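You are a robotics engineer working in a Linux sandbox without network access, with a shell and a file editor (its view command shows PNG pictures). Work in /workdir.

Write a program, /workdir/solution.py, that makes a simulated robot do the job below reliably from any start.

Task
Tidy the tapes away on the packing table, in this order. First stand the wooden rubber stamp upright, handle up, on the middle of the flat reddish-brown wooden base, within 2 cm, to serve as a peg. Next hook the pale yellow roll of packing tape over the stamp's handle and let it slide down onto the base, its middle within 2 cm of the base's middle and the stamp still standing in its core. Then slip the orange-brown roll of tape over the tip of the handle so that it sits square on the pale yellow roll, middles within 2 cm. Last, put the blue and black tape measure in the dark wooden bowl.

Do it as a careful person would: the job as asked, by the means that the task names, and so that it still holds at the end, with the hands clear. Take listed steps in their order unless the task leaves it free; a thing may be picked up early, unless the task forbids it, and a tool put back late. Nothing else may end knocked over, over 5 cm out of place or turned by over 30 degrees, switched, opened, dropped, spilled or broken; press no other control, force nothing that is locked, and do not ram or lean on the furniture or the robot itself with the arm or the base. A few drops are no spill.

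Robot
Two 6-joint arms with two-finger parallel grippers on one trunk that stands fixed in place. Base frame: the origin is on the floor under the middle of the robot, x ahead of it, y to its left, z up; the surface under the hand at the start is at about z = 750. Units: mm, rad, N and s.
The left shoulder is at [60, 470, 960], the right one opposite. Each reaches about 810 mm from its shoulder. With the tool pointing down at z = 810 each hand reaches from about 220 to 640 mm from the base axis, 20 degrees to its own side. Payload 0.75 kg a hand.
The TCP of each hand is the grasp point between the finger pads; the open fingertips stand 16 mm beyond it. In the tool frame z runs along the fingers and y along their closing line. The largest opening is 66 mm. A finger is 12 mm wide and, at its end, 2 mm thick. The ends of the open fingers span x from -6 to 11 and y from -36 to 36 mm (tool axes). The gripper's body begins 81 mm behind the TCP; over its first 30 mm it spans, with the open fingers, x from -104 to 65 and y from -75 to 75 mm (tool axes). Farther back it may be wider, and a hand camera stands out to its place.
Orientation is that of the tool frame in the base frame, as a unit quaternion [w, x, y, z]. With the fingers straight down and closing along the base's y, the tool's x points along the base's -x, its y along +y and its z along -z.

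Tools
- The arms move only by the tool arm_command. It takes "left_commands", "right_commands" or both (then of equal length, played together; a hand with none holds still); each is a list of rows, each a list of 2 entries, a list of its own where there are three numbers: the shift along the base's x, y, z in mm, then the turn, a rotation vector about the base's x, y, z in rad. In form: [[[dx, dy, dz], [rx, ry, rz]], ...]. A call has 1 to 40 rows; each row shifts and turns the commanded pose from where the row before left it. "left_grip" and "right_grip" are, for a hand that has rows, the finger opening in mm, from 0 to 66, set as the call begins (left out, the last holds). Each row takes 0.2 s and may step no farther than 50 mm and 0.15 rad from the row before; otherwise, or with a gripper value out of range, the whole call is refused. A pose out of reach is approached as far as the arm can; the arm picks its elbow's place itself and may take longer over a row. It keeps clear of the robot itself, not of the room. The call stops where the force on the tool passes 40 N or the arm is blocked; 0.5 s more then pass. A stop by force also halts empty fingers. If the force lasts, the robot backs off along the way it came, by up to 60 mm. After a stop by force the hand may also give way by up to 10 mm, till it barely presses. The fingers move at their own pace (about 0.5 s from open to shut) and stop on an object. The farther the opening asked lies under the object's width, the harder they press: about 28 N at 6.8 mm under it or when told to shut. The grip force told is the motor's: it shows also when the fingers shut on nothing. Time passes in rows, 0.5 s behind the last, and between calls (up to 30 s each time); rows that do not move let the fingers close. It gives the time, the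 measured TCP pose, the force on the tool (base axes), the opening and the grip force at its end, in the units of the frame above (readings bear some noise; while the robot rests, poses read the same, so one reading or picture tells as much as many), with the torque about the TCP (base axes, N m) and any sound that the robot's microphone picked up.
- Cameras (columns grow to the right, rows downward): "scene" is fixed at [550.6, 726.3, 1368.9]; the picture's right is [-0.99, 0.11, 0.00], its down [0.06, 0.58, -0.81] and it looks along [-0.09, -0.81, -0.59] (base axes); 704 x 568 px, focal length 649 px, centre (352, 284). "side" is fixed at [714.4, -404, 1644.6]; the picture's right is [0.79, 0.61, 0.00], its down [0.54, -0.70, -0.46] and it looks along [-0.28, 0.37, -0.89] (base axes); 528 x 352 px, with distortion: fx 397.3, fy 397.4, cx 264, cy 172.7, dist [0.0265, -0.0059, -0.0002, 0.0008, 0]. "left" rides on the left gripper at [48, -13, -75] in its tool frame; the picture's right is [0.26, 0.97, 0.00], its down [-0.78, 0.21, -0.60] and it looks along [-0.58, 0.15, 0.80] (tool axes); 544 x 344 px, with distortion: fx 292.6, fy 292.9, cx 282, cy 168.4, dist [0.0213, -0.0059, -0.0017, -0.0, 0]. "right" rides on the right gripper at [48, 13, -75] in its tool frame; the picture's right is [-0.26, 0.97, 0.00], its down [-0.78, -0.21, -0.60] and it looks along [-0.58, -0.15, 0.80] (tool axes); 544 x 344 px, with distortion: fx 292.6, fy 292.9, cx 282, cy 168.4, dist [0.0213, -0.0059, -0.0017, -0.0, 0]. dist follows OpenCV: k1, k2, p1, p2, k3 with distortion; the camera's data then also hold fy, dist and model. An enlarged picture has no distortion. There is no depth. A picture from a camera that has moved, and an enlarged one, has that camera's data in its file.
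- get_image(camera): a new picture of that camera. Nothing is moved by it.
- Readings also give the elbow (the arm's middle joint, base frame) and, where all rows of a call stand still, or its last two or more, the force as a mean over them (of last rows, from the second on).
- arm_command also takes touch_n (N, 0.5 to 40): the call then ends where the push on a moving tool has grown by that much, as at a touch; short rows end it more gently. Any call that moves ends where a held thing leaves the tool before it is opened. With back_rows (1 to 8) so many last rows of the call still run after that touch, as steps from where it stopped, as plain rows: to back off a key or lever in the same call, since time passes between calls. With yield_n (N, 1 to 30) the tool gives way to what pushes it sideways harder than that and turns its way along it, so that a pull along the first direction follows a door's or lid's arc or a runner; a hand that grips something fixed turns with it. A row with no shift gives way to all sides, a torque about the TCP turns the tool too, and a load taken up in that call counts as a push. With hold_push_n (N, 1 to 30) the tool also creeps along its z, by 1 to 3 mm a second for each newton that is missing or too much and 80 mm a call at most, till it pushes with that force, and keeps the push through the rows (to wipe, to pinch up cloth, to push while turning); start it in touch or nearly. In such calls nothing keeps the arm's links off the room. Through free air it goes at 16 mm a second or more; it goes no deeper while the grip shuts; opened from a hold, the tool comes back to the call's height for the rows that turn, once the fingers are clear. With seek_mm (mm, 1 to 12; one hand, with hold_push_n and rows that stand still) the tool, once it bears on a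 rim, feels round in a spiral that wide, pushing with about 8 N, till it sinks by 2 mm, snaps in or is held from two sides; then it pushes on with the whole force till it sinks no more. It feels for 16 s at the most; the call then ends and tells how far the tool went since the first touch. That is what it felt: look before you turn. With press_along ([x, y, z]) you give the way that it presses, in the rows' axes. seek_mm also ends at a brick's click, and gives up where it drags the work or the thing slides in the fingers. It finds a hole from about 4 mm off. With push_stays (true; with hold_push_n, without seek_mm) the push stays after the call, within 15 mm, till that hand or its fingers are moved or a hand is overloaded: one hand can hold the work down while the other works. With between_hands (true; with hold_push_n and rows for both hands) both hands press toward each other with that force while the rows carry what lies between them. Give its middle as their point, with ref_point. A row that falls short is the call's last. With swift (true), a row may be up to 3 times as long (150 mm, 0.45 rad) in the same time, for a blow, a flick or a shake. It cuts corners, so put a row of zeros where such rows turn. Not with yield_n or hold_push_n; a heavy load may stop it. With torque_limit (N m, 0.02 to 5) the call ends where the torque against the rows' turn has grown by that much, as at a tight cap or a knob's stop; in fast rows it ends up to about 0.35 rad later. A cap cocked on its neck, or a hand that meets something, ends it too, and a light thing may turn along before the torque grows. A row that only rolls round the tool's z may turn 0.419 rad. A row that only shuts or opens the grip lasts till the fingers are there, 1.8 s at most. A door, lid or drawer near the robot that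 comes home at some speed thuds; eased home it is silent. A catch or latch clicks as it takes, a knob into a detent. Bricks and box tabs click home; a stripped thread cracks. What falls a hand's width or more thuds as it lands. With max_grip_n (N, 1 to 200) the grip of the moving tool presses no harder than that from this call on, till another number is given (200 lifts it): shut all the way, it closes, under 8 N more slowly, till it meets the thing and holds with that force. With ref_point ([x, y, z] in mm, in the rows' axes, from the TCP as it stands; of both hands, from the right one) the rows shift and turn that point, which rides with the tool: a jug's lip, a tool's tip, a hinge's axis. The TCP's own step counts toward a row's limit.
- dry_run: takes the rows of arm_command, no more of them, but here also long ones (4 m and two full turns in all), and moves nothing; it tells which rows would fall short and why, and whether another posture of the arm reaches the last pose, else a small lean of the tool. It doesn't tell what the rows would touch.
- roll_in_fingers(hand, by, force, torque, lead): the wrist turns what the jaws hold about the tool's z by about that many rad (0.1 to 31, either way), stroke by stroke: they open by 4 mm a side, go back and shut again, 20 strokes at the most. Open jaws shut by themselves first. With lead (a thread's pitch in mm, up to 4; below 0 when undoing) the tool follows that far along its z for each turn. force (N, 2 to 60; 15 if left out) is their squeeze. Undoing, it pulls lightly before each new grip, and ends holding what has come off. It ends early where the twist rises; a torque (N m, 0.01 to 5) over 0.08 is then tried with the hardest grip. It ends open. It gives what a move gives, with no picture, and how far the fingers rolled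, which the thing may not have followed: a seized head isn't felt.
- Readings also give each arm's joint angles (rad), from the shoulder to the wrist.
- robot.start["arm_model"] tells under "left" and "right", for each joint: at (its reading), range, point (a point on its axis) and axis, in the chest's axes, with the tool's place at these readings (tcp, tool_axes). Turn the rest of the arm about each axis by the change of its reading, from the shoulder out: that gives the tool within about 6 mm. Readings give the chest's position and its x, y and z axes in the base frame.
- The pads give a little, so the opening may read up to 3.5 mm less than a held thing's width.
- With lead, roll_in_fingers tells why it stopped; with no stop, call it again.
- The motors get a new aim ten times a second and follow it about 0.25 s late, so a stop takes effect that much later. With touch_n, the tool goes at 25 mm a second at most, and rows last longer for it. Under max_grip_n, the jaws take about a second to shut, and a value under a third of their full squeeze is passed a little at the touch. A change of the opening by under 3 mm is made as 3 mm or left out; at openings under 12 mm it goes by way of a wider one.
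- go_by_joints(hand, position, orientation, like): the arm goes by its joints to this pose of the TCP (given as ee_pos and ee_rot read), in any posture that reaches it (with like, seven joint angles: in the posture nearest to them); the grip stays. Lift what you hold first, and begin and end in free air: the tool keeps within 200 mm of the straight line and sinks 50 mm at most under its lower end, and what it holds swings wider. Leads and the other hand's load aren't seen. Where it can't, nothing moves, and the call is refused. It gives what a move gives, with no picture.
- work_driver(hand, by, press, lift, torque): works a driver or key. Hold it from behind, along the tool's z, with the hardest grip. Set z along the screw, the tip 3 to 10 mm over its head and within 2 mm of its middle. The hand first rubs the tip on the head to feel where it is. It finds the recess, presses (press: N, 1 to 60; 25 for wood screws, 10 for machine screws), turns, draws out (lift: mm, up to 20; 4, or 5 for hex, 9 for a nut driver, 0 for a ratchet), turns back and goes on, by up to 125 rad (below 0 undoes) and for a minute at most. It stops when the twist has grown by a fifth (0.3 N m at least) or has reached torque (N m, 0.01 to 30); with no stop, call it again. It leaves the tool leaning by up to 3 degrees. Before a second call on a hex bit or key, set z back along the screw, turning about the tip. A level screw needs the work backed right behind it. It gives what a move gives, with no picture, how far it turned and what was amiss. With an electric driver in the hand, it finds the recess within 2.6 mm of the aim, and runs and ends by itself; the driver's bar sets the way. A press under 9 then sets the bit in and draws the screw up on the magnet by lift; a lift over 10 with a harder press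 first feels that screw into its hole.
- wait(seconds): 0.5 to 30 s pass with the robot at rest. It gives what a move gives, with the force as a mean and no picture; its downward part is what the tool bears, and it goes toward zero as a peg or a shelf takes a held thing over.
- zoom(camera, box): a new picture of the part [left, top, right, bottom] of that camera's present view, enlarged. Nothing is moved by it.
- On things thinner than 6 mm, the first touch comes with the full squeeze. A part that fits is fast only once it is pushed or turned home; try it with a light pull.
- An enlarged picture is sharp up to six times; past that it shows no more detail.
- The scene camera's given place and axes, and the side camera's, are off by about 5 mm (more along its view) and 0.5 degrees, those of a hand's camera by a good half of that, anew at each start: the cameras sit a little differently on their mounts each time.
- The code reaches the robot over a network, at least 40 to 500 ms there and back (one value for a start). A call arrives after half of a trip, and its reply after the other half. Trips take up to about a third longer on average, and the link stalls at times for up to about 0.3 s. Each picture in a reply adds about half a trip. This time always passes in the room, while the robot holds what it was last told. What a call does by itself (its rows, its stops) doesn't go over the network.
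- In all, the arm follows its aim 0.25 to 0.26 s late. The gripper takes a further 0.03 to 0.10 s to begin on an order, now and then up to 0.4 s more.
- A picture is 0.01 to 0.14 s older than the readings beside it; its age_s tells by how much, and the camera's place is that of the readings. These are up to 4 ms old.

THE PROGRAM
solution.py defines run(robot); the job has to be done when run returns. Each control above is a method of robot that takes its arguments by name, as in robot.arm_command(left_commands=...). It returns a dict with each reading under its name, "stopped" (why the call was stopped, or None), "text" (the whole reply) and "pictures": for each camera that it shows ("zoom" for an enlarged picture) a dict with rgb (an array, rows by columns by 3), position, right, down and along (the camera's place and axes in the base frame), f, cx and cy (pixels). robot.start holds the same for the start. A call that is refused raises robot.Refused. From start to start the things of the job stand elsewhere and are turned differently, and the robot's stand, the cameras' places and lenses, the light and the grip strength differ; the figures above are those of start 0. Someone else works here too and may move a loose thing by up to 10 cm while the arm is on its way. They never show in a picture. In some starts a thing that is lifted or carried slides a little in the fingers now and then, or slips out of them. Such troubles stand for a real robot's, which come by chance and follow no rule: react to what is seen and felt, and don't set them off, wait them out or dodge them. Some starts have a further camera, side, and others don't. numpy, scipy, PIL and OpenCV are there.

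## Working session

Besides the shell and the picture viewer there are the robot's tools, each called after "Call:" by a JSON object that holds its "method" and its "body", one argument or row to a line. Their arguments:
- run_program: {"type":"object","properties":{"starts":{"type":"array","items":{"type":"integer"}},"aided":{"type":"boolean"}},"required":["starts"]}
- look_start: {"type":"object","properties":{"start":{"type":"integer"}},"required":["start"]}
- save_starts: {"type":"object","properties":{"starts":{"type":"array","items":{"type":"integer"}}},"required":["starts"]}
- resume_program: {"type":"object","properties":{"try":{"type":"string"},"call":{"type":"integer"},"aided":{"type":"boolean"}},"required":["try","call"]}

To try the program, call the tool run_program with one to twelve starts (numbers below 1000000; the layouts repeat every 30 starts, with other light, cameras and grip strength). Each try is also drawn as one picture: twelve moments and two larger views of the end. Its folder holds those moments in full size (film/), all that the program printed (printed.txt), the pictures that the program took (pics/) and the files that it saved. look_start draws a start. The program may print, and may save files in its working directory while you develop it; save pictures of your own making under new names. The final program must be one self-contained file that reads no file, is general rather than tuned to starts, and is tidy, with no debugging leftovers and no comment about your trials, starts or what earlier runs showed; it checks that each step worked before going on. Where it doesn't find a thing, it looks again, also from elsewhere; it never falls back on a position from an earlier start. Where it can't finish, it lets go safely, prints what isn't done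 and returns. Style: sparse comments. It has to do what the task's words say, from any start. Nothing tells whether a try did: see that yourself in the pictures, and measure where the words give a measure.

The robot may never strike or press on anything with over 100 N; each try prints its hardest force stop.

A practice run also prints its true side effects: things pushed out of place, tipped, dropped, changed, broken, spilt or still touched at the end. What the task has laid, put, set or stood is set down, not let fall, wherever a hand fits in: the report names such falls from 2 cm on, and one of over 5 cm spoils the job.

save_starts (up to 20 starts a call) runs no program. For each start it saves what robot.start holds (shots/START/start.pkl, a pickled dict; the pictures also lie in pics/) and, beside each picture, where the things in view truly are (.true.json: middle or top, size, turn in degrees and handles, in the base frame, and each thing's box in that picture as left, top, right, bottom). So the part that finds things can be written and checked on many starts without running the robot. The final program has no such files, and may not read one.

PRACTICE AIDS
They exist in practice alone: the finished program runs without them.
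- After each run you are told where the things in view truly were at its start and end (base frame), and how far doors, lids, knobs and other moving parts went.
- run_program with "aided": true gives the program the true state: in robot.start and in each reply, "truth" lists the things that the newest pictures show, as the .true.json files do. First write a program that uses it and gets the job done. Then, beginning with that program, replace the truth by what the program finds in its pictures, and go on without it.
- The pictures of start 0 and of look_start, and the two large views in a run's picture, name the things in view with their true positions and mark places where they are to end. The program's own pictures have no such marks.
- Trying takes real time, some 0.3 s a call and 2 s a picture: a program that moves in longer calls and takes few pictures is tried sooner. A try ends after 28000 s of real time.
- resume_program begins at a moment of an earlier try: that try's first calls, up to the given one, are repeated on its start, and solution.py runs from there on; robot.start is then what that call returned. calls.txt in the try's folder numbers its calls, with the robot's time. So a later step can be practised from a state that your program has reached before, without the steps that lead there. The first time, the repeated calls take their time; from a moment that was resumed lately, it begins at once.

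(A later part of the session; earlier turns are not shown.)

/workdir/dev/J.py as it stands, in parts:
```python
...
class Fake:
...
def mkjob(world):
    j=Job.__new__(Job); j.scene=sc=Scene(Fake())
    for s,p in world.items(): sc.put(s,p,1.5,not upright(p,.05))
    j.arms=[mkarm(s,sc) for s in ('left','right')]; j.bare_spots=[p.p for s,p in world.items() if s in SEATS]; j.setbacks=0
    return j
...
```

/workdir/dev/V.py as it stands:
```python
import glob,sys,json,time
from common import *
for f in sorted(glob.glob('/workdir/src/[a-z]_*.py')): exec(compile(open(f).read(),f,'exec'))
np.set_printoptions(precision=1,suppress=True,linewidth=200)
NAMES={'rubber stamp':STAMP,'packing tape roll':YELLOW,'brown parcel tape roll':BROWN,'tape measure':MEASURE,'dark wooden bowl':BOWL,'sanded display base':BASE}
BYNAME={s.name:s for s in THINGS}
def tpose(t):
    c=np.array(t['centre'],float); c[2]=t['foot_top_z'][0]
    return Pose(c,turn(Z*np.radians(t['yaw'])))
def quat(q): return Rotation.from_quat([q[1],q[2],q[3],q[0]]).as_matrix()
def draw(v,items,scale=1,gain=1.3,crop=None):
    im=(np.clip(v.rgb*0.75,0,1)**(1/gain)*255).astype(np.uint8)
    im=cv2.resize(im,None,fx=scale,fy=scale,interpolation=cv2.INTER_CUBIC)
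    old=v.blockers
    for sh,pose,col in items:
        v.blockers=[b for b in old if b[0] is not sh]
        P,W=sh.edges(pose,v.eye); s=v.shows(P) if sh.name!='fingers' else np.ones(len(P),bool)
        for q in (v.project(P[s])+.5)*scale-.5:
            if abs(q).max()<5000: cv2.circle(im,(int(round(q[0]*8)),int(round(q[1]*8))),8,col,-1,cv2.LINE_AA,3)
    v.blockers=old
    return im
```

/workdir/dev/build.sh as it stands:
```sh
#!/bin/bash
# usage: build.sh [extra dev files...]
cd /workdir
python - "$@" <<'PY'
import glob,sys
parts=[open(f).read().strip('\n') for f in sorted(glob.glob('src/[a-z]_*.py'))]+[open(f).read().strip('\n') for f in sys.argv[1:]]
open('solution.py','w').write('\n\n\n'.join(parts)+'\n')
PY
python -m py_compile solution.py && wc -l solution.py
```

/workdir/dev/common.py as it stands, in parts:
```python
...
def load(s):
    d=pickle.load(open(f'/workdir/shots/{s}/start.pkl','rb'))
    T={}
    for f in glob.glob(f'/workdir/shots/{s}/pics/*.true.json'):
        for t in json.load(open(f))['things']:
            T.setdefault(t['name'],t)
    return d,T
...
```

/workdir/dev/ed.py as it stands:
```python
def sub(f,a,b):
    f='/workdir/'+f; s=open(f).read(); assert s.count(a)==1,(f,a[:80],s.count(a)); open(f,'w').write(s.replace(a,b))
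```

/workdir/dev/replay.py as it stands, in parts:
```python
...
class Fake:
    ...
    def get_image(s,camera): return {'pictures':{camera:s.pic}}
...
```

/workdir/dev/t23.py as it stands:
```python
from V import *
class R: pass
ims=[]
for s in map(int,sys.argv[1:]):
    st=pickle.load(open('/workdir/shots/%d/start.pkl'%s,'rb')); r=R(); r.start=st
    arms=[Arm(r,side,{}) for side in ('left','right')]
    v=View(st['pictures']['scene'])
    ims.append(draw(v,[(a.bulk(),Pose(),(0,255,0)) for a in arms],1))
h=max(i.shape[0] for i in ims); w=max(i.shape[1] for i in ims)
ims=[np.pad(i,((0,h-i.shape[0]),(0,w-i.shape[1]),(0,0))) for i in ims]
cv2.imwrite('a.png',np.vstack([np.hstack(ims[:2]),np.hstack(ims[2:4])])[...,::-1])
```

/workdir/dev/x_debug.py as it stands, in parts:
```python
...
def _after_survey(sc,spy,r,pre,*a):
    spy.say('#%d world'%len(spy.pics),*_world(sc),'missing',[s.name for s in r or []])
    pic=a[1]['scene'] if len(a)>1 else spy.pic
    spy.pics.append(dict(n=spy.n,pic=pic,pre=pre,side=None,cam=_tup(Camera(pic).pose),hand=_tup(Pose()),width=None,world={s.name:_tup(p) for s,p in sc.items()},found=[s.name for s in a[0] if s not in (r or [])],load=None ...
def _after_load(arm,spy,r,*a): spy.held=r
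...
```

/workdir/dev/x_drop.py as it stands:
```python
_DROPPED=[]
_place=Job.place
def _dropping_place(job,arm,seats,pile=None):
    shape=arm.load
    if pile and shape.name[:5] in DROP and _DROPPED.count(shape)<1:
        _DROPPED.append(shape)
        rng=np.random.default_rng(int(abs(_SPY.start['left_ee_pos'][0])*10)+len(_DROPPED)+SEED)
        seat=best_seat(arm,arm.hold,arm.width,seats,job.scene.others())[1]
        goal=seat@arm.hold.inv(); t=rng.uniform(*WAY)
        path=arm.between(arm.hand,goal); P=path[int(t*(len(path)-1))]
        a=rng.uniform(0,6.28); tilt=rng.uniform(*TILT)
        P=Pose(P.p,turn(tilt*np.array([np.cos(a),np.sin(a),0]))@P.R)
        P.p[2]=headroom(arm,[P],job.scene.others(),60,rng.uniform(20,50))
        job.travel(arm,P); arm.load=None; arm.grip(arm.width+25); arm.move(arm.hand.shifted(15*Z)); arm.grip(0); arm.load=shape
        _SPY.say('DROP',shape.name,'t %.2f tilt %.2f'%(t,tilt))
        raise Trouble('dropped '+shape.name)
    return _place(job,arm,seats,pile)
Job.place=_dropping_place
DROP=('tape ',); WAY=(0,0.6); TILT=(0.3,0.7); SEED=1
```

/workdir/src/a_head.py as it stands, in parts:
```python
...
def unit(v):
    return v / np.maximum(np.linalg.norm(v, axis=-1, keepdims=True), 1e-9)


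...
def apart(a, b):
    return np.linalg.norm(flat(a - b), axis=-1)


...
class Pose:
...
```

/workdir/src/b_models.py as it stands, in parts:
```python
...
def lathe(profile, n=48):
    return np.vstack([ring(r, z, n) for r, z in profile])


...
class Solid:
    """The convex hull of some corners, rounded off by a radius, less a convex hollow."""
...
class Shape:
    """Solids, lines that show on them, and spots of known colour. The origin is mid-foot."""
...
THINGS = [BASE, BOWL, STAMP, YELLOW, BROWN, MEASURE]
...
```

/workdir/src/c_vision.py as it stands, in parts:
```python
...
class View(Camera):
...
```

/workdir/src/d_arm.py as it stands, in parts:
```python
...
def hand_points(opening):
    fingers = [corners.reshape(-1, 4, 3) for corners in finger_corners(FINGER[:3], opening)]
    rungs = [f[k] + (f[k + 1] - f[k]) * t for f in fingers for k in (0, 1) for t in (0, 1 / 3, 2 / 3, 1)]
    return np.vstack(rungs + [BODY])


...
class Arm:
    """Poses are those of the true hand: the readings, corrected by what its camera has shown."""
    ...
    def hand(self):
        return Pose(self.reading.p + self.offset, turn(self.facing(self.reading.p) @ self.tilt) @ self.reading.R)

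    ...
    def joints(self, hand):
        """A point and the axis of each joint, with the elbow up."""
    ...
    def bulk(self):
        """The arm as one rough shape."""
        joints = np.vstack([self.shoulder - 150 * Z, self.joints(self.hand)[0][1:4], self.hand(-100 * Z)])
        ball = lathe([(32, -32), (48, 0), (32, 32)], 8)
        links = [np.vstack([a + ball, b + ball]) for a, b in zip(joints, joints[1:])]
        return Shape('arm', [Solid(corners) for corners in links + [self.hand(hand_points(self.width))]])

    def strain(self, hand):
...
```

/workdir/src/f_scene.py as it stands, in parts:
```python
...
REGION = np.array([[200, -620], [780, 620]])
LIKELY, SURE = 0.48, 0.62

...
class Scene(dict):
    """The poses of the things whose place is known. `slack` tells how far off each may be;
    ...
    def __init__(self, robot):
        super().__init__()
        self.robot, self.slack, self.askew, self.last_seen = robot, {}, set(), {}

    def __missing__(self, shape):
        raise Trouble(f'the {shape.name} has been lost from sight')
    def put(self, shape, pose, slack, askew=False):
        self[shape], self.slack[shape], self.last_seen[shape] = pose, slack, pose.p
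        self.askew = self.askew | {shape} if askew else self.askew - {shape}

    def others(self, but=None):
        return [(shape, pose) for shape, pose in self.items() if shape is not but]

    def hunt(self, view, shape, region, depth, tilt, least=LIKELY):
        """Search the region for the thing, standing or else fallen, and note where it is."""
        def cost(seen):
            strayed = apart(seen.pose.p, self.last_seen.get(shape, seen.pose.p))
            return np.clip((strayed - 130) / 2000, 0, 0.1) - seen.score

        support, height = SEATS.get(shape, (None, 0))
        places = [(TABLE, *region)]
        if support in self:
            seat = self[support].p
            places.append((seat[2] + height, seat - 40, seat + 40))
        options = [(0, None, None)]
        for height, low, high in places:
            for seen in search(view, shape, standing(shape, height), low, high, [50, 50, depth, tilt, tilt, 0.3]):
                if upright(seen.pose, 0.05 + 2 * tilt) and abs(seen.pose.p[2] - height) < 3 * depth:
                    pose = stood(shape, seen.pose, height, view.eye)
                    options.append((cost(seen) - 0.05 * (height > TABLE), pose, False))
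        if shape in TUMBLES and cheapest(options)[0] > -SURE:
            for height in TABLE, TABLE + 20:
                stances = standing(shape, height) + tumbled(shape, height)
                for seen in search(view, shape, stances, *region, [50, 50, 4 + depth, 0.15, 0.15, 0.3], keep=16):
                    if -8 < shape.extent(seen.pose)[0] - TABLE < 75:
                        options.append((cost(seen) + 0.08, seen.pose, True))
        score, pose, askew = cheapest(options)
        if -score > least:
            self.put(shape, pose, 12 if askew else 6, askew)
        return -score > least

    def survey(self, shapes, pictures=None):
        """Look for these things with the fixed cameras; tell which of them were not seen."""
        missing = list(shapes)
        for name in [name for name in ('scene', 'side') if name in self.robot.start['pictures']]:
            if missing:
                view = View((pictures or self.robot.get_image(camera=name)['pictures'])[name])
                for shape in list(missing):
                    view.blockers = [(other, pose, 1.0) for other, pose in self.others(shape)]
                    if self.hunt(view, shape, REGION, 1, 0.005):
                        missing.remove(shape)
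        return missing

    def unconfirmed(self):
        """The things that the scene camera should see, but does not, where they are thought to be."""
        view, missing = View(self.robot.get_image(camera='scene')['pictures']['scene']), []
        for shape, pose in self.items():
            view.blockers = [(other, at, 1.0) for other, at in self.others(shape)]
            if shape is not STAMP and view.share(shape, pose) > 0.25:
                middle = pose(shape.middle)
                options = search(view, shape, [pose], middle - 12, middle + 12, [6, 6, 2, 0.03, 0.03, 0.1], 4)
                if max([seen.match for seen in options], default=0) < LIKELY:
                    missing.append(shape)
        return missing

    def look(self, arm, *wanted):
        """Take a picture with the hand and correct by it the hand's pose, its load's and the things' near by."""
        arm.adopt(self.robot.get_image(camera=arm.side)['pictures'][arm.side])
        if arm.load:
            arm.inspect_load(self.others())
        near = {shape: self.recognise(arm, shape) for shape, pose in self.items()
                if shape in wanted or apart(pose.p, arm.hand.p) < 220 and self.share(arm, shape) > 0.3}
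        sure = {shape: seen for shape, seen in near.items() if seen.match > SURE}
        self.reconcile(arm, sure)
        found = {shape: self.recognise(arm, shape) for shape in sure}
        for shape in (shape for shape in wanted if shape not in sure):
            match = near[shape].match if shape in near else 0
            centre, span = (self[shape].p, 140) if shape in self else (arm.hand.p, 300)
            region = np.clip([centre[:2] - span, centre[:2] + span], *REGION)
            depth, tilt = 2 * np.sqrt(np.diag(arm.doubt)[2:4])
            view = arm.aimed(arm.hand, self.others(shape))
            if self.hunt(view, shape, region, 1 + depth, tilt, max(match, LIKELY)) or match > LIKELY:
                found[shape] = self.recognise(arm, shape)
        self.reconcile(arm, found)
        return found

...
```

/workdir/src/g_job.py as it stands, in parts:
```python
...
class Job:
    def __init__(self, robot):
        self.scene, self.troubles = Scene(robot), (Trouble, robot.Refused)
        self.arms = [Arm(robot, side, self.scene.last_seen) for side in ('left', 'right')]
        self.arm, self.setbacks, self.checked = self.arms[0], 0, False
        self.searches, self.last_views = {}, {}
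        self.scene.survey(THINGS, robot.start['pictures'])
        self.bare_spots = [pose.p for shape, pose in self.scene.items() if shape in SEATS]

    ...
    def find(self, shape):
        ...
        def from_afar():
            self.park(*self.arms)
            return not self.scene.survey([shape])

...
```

View /workdir/dev/a.png

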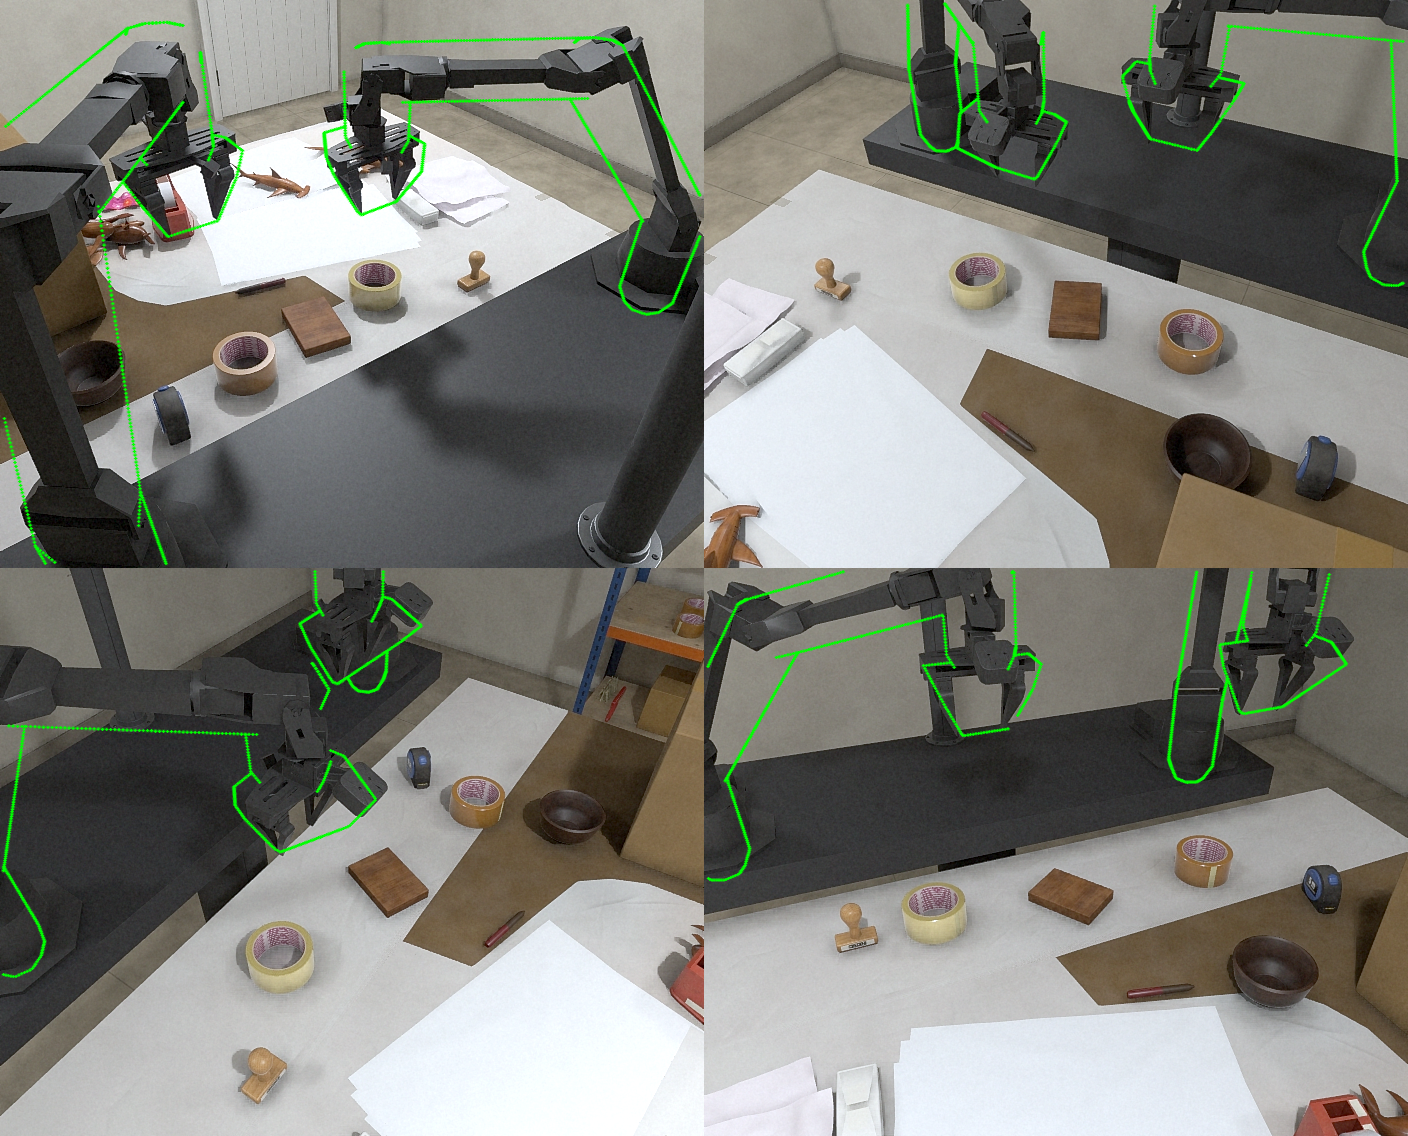

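```bash
cd /workdir/dev; export OMP_NUM_THREADS=1; python - <<'E'
from ed import sub
sub('src/d_arm.py','''        joints = np.vstack([self.shoulder - 150 * Z, self.joints(self.hand)[0][1:4], self.hand(-100 * Z)])
        ball = lathe([(32, -32), (48, 0), (32, 32)], 8)
        links = [np.vstack([a + ball, b + ball]) for a, b in zip(joints, joints[1:])]
        return Shape('arm', [Solid(corners) for corners in links + [self.hand(hand_points(self.width))]])
''','''        elbow, wrist = self.joints(self.hand)[0][2:4]
        chain = [self.shoulder - 150 * Z, self.shoulder, elbow - 55 * unit(wrist - elbow), wrist, self.hand(-100 * Z)]
        ball = lathe([(22, -24), (33, 0), (22, 24)], 8)
        links = [np.vstack([a + ball, b + ball]) for a, b in zip(chain, chain[1:])]
        return Shape('arm', [Solid(corners) for corners in links + [self.hand(hand_points(self.width))]])
''')
sub('src/f_scene.py','''        self.robot, self.slack, self.askew, self.last_seen = robot, {}, set(), {}
''','''        self.robot, self.slack, self.askew, self.last_seen = robot, {}, set(), {}
        self.arms = [Arm(robot, side, self.last_seen) for side in ('left', 'right')]
''')
sub('src/f_scene.py','''    def hunt(self, view, shape, region, depth, tilt, least=LIKELY):
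        """Search the region for the thing, standing or else fallen, and note where it is."""''','''    def blockers(self, shape):
        return [(*thing, 1.0) for thing in self.others(shape) + [(arm.bulk(), Pose()) for arm in self.arms]]

    def hunt(self, view, shape, region, depth, tilt, least):
        """Search the region for the thing, standing or else fallen. Note where it is and tell how likely."""''')
sub('src/f_scene.py','''        if -score > least:
            self.put(shape, pose, 12 if askew else 6, askew)
        return -score > least
''','''        if -score <= max(least, LIKELY):
            return 0
        self.put(shape, pose, 12 if askew else 6, askew)
        return -score
''')
sub('src/f_scene.py','''        """Look for these things with the fixed cameras; tell which of them were not seen."""
        missing = list(shapes)
        for name in [name for name in ('scene', 'side') if name in self.robot.start['pictures']]:
            if missing:
                view = View((pictures or self.robot.get_image(camera=name)['pictures'])[name])
                for shape in list(missing):
                    view.blockers = [(other, pose, 1.0) for other, pose in self.others(shape)]
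                    if self.hunt(view, shape, REGION, 1, 0.005):
                        missing.remove(shape)
        return missing
''','''        """Look for these things with the fixed cameras; tell whether all were seen."""
        scores = dict.fromkeys(shapes, 0)
        for name in 'scene', 'side':
            doubtful = [shape for shape in shapes if scores[shape] < CLEAR]
            if doubtful and name in self.robot.start['pictures']:
                view = View((pictures or self.robot.get_image(camera=name)['pictures'])[name])
                for shape in doubtful:
                    view.blockers = self.blockers(shape)
                    scores[shape] = self.hunt(view, shape, REGION, 1, 0.005, scores[shape]) or scores[shape]
        return all(scores.values())
''')
sub('src/f_scene.py','''            view.blockers = [(other, at, 1.0) for other, at in self.others(shape)]
''','''            view.blockers = self.blockers(shape)
''')
sub('src/f_scene.py','''tilt, max(match, LIKELY)) or match''','''tilt, match) or match''')
sub('src/f_scene.py','''LIKELY, SURE = 0.48, 0.62''','''LIKELY, SURE, CLEAR = 0.48, 0.62, 0.75''')
sub('src/g_job.py','''        self.arms = [Arm(robot, side, self.scene.last_seen) for side in ('left', 'right')]
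''','''        self.arms = self.scene.arms
''')
sub('src/g_job.py','''            return not self.scene.survey([shape])''','''            return self.scene.survey([shape])''')
sub('dev/x_debug.py',"""'missing',[s.name for s in r or []])""","""'missing',[s.name for s in a[0] if s not in sc])""")
sub('dev/x_debug.py',"""found=[s.name for s in a[0] if s not in (r or [])]""","""found=[s.name for s in a[0] if s in sc]""")
sub('dev/J.py',"""j.scene=sc=Scene(Fake())""","""j.scene=sc=Scene.__new__(Scene); sc.robot,sc.slack,sc.askew,sc.last_seen=Fake(),{},set(),{}""")
sub('dev/J.py',"""j.arms=[mkarm""","""j.arms=sc.arms=[mkarm""")
E
grep -n "Scene(" *.py | grep -v "^t[0-9]*.py" ; cat > t2.py <<'E'
from V import *
import V
class R: pass
worst=0
_h=Scene.hunt; log=[]
def hunt(sc,view,shape,*a):
    r=_h(sc,view,shape,*a); log.append('%s %.2f'%(shape.name[:3],r)); return r
Scene.hunt=hunt
for s in map(int,sys.argv[1:]):
    st=pickle.load(open('/workdir/shots/%d/start.pkl'%s,'rb')); r=R(); r.start=st; log.clear()
    t0=time.time(); sc=Scene(r); sc.survey(THINGS,st['pictures']); miss=[t for t in THINGS if t not in sc]
    T=json.load(open(glob.glob('/workdir/shots/%d/pics/*scene.true.json'%s)[0])); T=T if isinstance(T,list) else T.get('things',T)
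    T={NAMES[t['name']]:t for t in T if t['name'] in NAMES and 'centre' in t}
    e={k.name:apart(sc[k](k.middle),np.array(T[k]['centre'])) for k in sc if k in T}
    print(s,'%.0fs'%(time.time()-t0),' '.join(log),'MISS' if miss else '',*[m.name for m in miss],'ASKEW' if sc.askew else '',*[m.name for m in sc.askew],{k[:5]:int(v) for k,v in e.items() if v>22} or '',flush=True)
E
python t23.py 33 8 19 2; python t2.py 33 8 10 19 20 3
```

```text
replay.py:7:    q=r['pre']; rb=Fake(r['pic']); sc=Scene(rb)
33 22s bas 0.86 bow 0.61 sta 0.83 yel 0.83 bro 0.68 tap 0.69 bow 0.74 bro 0.81 tap 0.87   
8 26s bas 0.87 bow 0.48 sta 0.78 yel 0.75 bro 0.83 tap 0.70 bow 0.68 tap 0.80   {'stamp': 24}
10 63s bas 0.92 bow 0.75 sta 0.74 yel 0.84 bro 0.85 tap 0.63 bow 0.00 sta 0.74 tap 0.89   
19 19s bas 0.96 bow 0.74 sta 0.74 yel 0.89 bro 0.83 tap 0.82 bow 0.00 sta 0.76   
20 19s bas 0.93 bow 0.68 sta 0.72 yel 0.76 bro 0.86 tap 0.77 bow 0.70 sta 0.00   
3 11s bas 0.95 bow 0.00 sta 0.78 yel 0.83 bro 0.80 tap 0.80 bow 0.71   
```

View /workdir/dev/a.png

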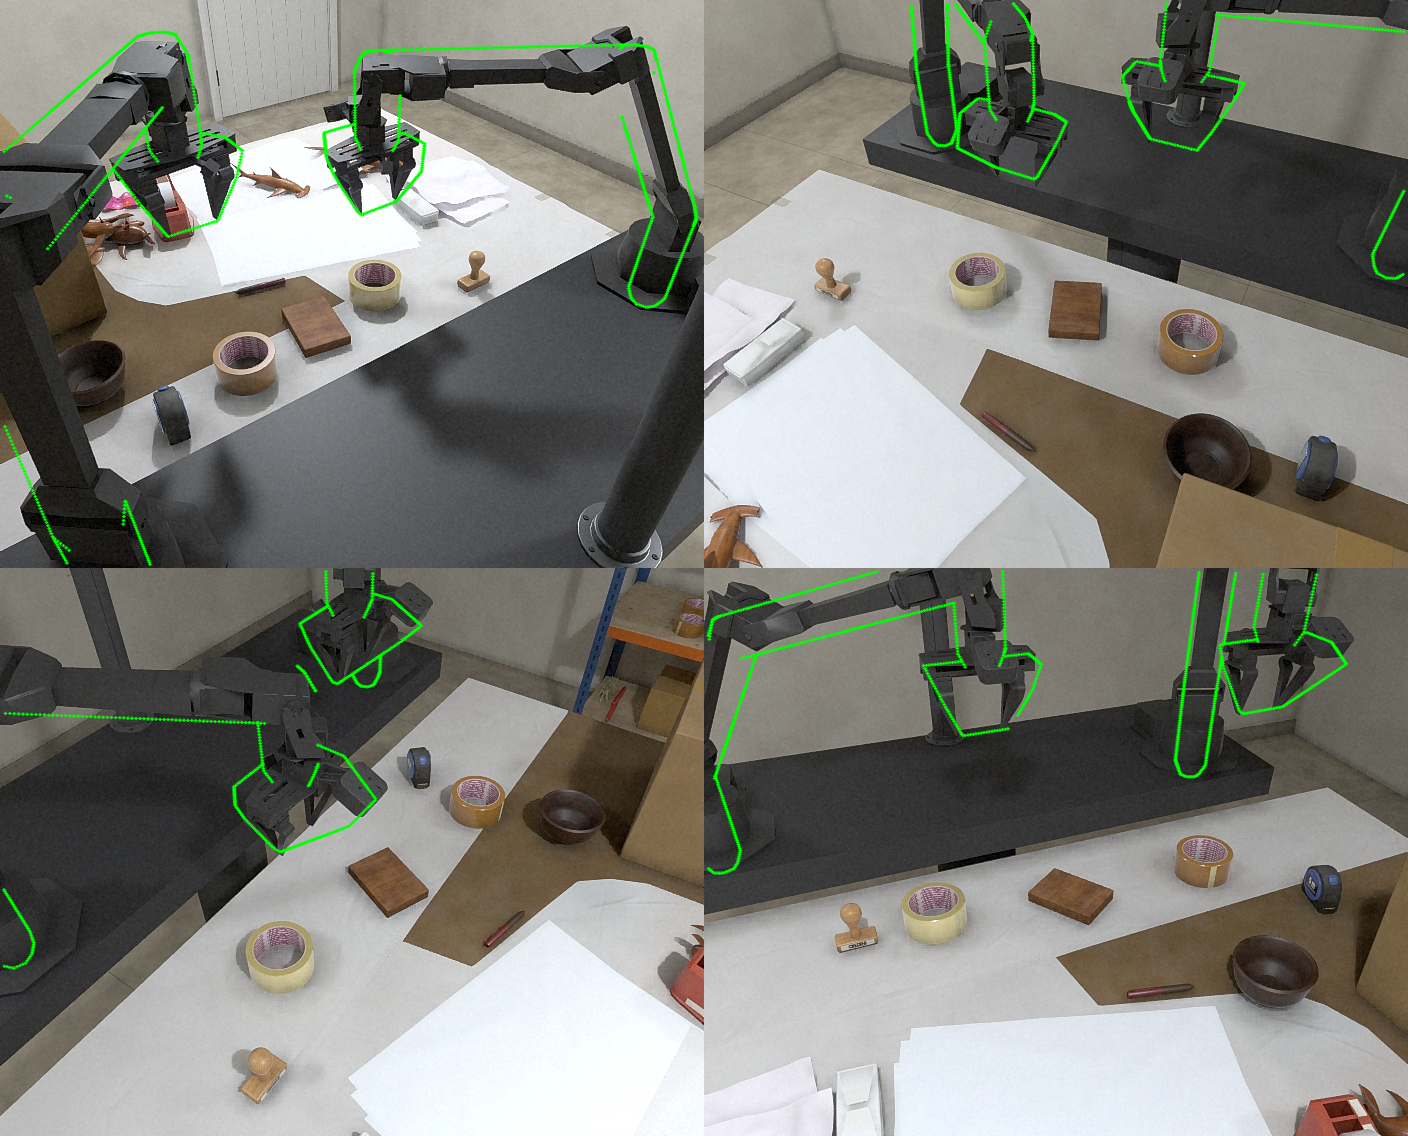

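```bash
cd /workdir/dev; sed -i 's/sc=Scene(rb)/sc=Scene.__new__(Scene); sc.robot,sc.slack,sc.askew,sc.last_seen,sc.arms=rb,{},set(),{},[]/' replay.py; ./build.sh dev/x_debug.py dev/x_drop.py; cat sum.sh
```

```text
1528 solution.py
#!/bin/bash
# sum.sh run start : condensed story
grep -v ' mv ' /workdir/runs/$1_start$2/log.txt | awk -v a=${3:-0} -v b=${4:-9999} '$1+0>=a && $1+0<=b' | sed -e 's/  */ /g' -e 's/\[ /[/g' | awk '/TRUE/{t=$0; next} /DROP|TROUB|PICK|PLACE|STOP|hunt|FIND|world|WITHD|Trace|cpu/{ if(t!="" && /DROP|TROUB|world|PLACE/){print t; t=""}; print}' | cut -c1-150
```

Call:
{"method": "run_program", "body": {
  "starts": [7,33,112,123,146,158],
  "aided": true
}}

```text
start 7: the program ran to its end; ended at 290 s after 147 calls; force stops 0; side effects: none; picture: runs/020_start7/film.png
truly, at the start (base frame, mm): rubber stamp middle [453.0, -176.0, 789.0], turned 90.0 degrees; sanded display base middle [473.0, 24.0, 760.0], turned -179.0 degrees; packing tape roll middle [361.0, -232.0, 774.0], turned 102.0 degrees; brown parcel tape roll middle [335.0, 65.0, 774.0], turned -39.0 degrees; tape measure middle [343.0, 232.0, 783.0], turned 33.0 degrees; wood bowl top [591.0, 185.0, 757.0], turned -93.0 degrees; dark wooden bowl middle [591.0, 185.0, 778.0], turned -93.0 degrees; dark red pen middle [627.0, 13.0, 757.0], turned 78.0 degrees
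truly, at the end (base frame, mm): rubber stamp middle [475.0, 26.0, 809.0], turned -15.0 degrees; sanded display base middle [473.0, 24.0, 760.0], turned -179.0 degrees; packing tape roll middle [477.0, 25.0, 794.0], turned 0.0 degrees; brown parcel tape roll middle [475.0, 26.0, 842.0], turned -98.0 degrees; tape measure middle [594.0, 186.0, 801.0], turned 177.0 degrees; wood bowl top [594.0, 187.0, 757.0], turned -95.0 degrees
Trying again: dropped tape measure.
All done.

start 33: the program ran to its end; ended at 265 s after 153 calls; force stops 0; side effects: none; picture: runs/020_start33/film.png
truly, at the start (base frame, mm): rubber stamp middle [299.0, -281.0, 789.0], turned 90.0 degrees; sanded display base middle [365.0, 40.0, 760.0], turned 80.0 degrees; packing tape roll middle [384.0, -105.0, 774.0], turned -165.0 degrees; brown parcel tape roll middle [340.0, 188.0, 774.0], turned 40.0 degrees; tape measure middle [304.0, 328.0, 783.0], turned -7.0 degrees; wood bowl top [447.0, 403.0, 757.0], turned 175.0 degrees; dark red pen middle [527.0, 63.0, 757.0], turned 78.0 degrees; dark wooden bowl middle [447.0, 403.0, 778.0], turned 175.0 degrees; white wrapping sheet middle [647.0, -119.0, 751.0], its own corners [[717.0, -359.0, 751.0], [836.0, 44.0, 751.0], [577.0, 121.0, 752.0], [458.0, -282.0, 750.0]], 100% lying open; white wrapping sheet middle [656.0, -128.0, 751.0], its own corners [[736.0, -364.0, 751.0], [838.0, 43.0, 751.0], [576.0, 108.0, 751.0], [474.0, -299.0, 750.0]], 100% lying open; white wrapping sheet middle [665.0, -122.0, 750.0], its own corners [[755.0, -355.0, 750.0], [839.0, 57.0, 750.0], [575.0, 111.0, 750.0], [491.0, -301.0, 750.0]], 100% lying open; white wrapping sheet middle [672.0, -128.0, 750.0], its own corners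 [[772.0, -357.0, 750.0], [838.0, 58.0, 750.0], [572.0, 101.0, 750.0], [506.0, -314.0, 750.0]], 100% lying open; carving wrapped in paper middle [574.0, -364.0, 766.0], turned 174.0 degrees
truly, at the end (base frame, mm): rubber stamp middle [366.0, 39.0, 809.0], turned -150.0 degrees; sanded display base middle [365.0, 40.0, 760.0], turned 80.0 degrees; packing tape roll middle [369.0, 39.0, 794.0], turned 150.0 degrees; brown parcel tape roll middle [367.0, 42.0, 842.0], turned 61.0 degrees; tape measure middle [447.0, 403.0, 801.0], turned -10.0 degrees; dark wooden bowl middle [447.0, 403.0, 778.0], turned 174.0 degrees; pale pink wrapping sheet middle [582.0, -480.0, 755.0], its own corners [[703.0, -549.0, 751.0], [693.0, -393.0, 763.0], [462.0, -411.0, 758.0], [472.0, -565.0, 756.0]], 100% lying open; carving wrapped in paper middle [574.0, -364.0, 766.0], turned 174.0 degrees; pale pink wrapping sheet middle [604.0, -511.0, 764.0], its own corners [[669.0, -635.0, 764.0], [695.0, -407.0, 776.0], [538.0, -388.0, 781.0], [513.0, -615.0, 750.0]], 100% lying open
Trying again: the right arm stopped in row 5 (right hand): the held thing left the tool; the commanded pose is now the measured one.
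Trying again: dropped tape measure.
All done.

start 112: the program ran to its end; ended at 511 s after 244 calls; force stops 9, the hardest at 40 N; side effects: none; picture: runs/020_start112/film.png
truly, at the start (base frame, mm): rubber stamp middle [483.0, -356.0, 789.0], turned 90.0 degrees; sanded display base middle [480.0, 62.0, 760.0], turned 178.0 degrees; packing tape roll middle [365.0, -196.0, 774.0], turned 115.0 degrees; brown parcel tape roll middle [333.0, 155.0, 774.0], turned 138.0 degrees; tape measure middle [447.0, 417.0, 783.0], turned -169.0 degrees; wood bowl top [591.0, 248.0, 757.0], turned -78.0 degrees; dark wooden bowl middle [591.0, 248.0, 778.0], turned -78.0 degrees
truly, at the end (base frame, mm): rubber stamp middle [482.0, 73.0, 809.0], turned -130.0 degrees; sanded display base middle [480.0, 62.0, 760.0], turned 178.0 degrees; packing tape roll middle [478.0, 76.0, 794.0], turned -174.0 degrees; brown parcel tape roll middle [481.0, 75.0, 842.0], turned -131.0 degrees; tape measure middle [594.0, 249.0, 801.0], turned 171.0 degrees
Trying again: the yellow roll has been lost from sight.
Trying again: the right arm stopped in row 3 (right hand): the force on the tool passed its limit at 40 N (the readings are from after the stop); the commanded pose is now the measured one.
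Trying again: the right arm stopped in row 7 (right hand): the force on the tool passed its limit at 40 N (the readings are from after the stop); the commanded pose is now the measured one.
Trying again: the right arm stopped in row 4 (right hand): the force on the tool passed its limit at 40 N (the readings are from after the stop); the commanded pose is now the measured one.
Trying again: the right arm stopped in row 6 (right hand): the force on the tool passed its limit at 40 N (the readings are from after the stop); the commanded pose is now the measured one.
Trying again: the right arm stopped in row 4 (right hand): the force on the tool passed its limit at 40 N (the readings are from after the stop); the commanded pose is now the measured one.
Trying again: the right arm stopped in row 3 (right hand): the force on the tool passed its limit at 40 N (the readings are from after the stop); the commanded pose is now the measured one.
Trying again: the right arm stopped in row 3 (right hand): the force on the tool passed its limit at 40 N (the readings are from after the stop); the commanded pose is now the measured one.
Trying again: the right arm stopped in row 3 (right hand): the force on the tool passed its limit at 40 N (the readings are from after the stop); the commanded pose is now the measured one.
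Trying again: the right arm stopped in row 3 (right hand): the force on the tool passed its limit at 40 N (the readings are from after the stop); the commanded pose is now the measured one.
Trying again: dropped tape measure.
All done.

start 123: the program ran to its end; ended at 291 s after 156 calls; force stops 1, the hardest at 40 N; side effects: none; picture: runs/020_start123/film.png
truly, at the start (base frame, mm): rubber stamp middle [299.0, -281.0, 789.0], turned 90.0 degrees; sanded display base middle [365.0, 40.0, 760.0], turned 80.0 degrees; packing tape roll middle [384.0, -105.0, 774.0], turned -165.0 degrees; brown parcel tape roll middle [340.0, 188.0, 774.0], turned 40.0 degrees; tape measure middle [304.0, 328.0, 783.0], turned -7.0 degrees; wood bowl top [447.0, 403.0, 757.0], turned 175.0 degrees; dark wooden bowl middle [447.0, 403.0, 778.0], turned 175.0 degrees; dark red pen middle [527.0, 63.0, 757.0], turned 78.0 degrees
truly, at the end (base frame, mm): rubber stamp middle [374.0, 48.0, 809.0], turned -152.0 degrees; sanded display base middle [365.0, 41.0, 760.0], turned 80.0 degrees; packing tape roll middle [375.0, 47.0, 794.0], turned 145.0 degrees; brown parcel tape roll middle [376.0, 49.0, 842.0], turned 84.0 degrees; tape measure middle [445.0, 406.0, 801.0], turned -12.0 degrees; wood bowl top [445.0, 405.0, 757.0], turned 173.0 degrees; dark wooden bowl middle [445.0, 405.0, 778.0], turned 173.0 degrees; pale pink wrapping sheet middle [582.0, -480.0, 755.0], its own corners [[703.0, -549.0, 751.0], [693.0, -393.0, 763.0], [462.0, -411.0, 758.0], [472.0, -565.0, 756.0]], 100% lying open; carving wrapped in paper middle [574.0, -364.0, 766.0], turned 174.0 degrees; pale pink wrapping sheet middle [604.0, -511.0, 764.0], its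 own corners [[669.0, -635.0, 764.0], [695.0, -407.0, 776.0], [538.0, -388.0, 781.0], [513.0, -615.0, 750.0]], 100% lying open
Trying again: the right arm stopped in row 3 (right hand): the force on the tool passed its limit at 40 N (the readings are from after the stop); the commanded pose is now the measured one.
Trying again: dropped tape measure.
All done.

start 146: the program ran to its end; ended at 442 s after 166 calls; force stops 0; side effects: none; picture: runs/020_start146/film.png
truly, at the start (base frame, mm): rubber stamp middle [289.0, -282.0, 789.0], turned 90.0 degrees; sanded display base middle [338.0, 28.0, 760.0], turned 103.0 degrees; packing tape roll middle [400.0, -106.0, 774.0], turned 5.0 degrees; brown parcel tape roll middle [425.0, 179.0, 774.0], turned -166.0 degrees; tape measure middle [513.0, 395.0, 783.0], turned 129.0 degrees; wood bowl top [572.0, 201.0, 757.0], turned 176.0 degrees; dark red pen middle [577.0, 63.0, 757.0], turned 78.0 degrees; dark wooden bowl middle [572.0, 201.0, 778.0], turned 176.0 degrees; white wrapping sheet middle [697.0, -119.0, 751.0], its own corners [[767.0, -358.0, 751.0], [886.0, 45.0, 751.0], [627.0, 121.0, 752.0], [508.0, -282.0, 750.0]], 100% lying open
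truly, at the end (base frame, mm): rubber stamp middle [341.0, 28.0, 809.0], turned 17.0 degrees; sanded display base middle [338.0, 28.0, 760.0], turned 103.0 degrees; packing tape roll middle [343.0, 29.0, 794.0], turned -41.0 degrees; brown parcel tape roll middle [343.0, 31.0, 842.0], turned -177.0 degrees; tape measure middle [565.0, 205.0, 793.0], turned -138.0 degrees; wood bowl top [570.0, 200.0, 757.0], turned 175.0 degrees
Trying again: the yellow roll has been lost from sight.
Trying again: the left arm stopped in row 5 (left hand): the held thing left the tool; the commanded pose is now the measured one.
Trying again: the tape measure lies otherwise than it seemed.
Trying again: the tape measure cannot be grasped as it seems to lie.
All done.

start 158: the program ran to its end; ended at 356 s after 156 calls; force stops 0; side effects: none; picture: runs/020_start158/film.png
truly, at the start (base frame, mm): rubber stamp middle [510.0, -419.0, 789.0], turned 90.0 degrees; sanded display base middle [366.0, -1.0, 760.0], turned -68.0 degrees; packing tape roll middle [391.0, -182.0, 774.0], turned 60.0 degrees; brown parcel tape roll middle [361.0, 199.0, 774.0], turned -90.0 degrees; tape measure middle [501.0, 419.0, 783.0], turned -176.0 degrees; wood bowl top [559.0, 283.0, 757.0], turned -31.0 degrees; dark red pen middle [627.0, 13.0, 757.0], turned 78.0 degrees
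truly, at the end (base frame, mm): rubber stamp middle [367.0, 3.0, 809.0], turned 91.0 degrees; sanded display base middle [366.0, -1.0, 760.0], turned -68.0 degrees; packing tape roll middle [370.0, 2.0, 794.0], turned 14.0 degrees; brown parcel tape roll middle [370.0, 4.0, 842.0], turned -35.0 degrees; tape measure middle [571.0, 276.0, 800.0], turned 7.0 degrees; wood bowl top [573.0, 276.0, 757.0], turned -46.0 degrees
Trying again: dropped tape measure.
Trying again: the tape measure came down on something.
All done.
```

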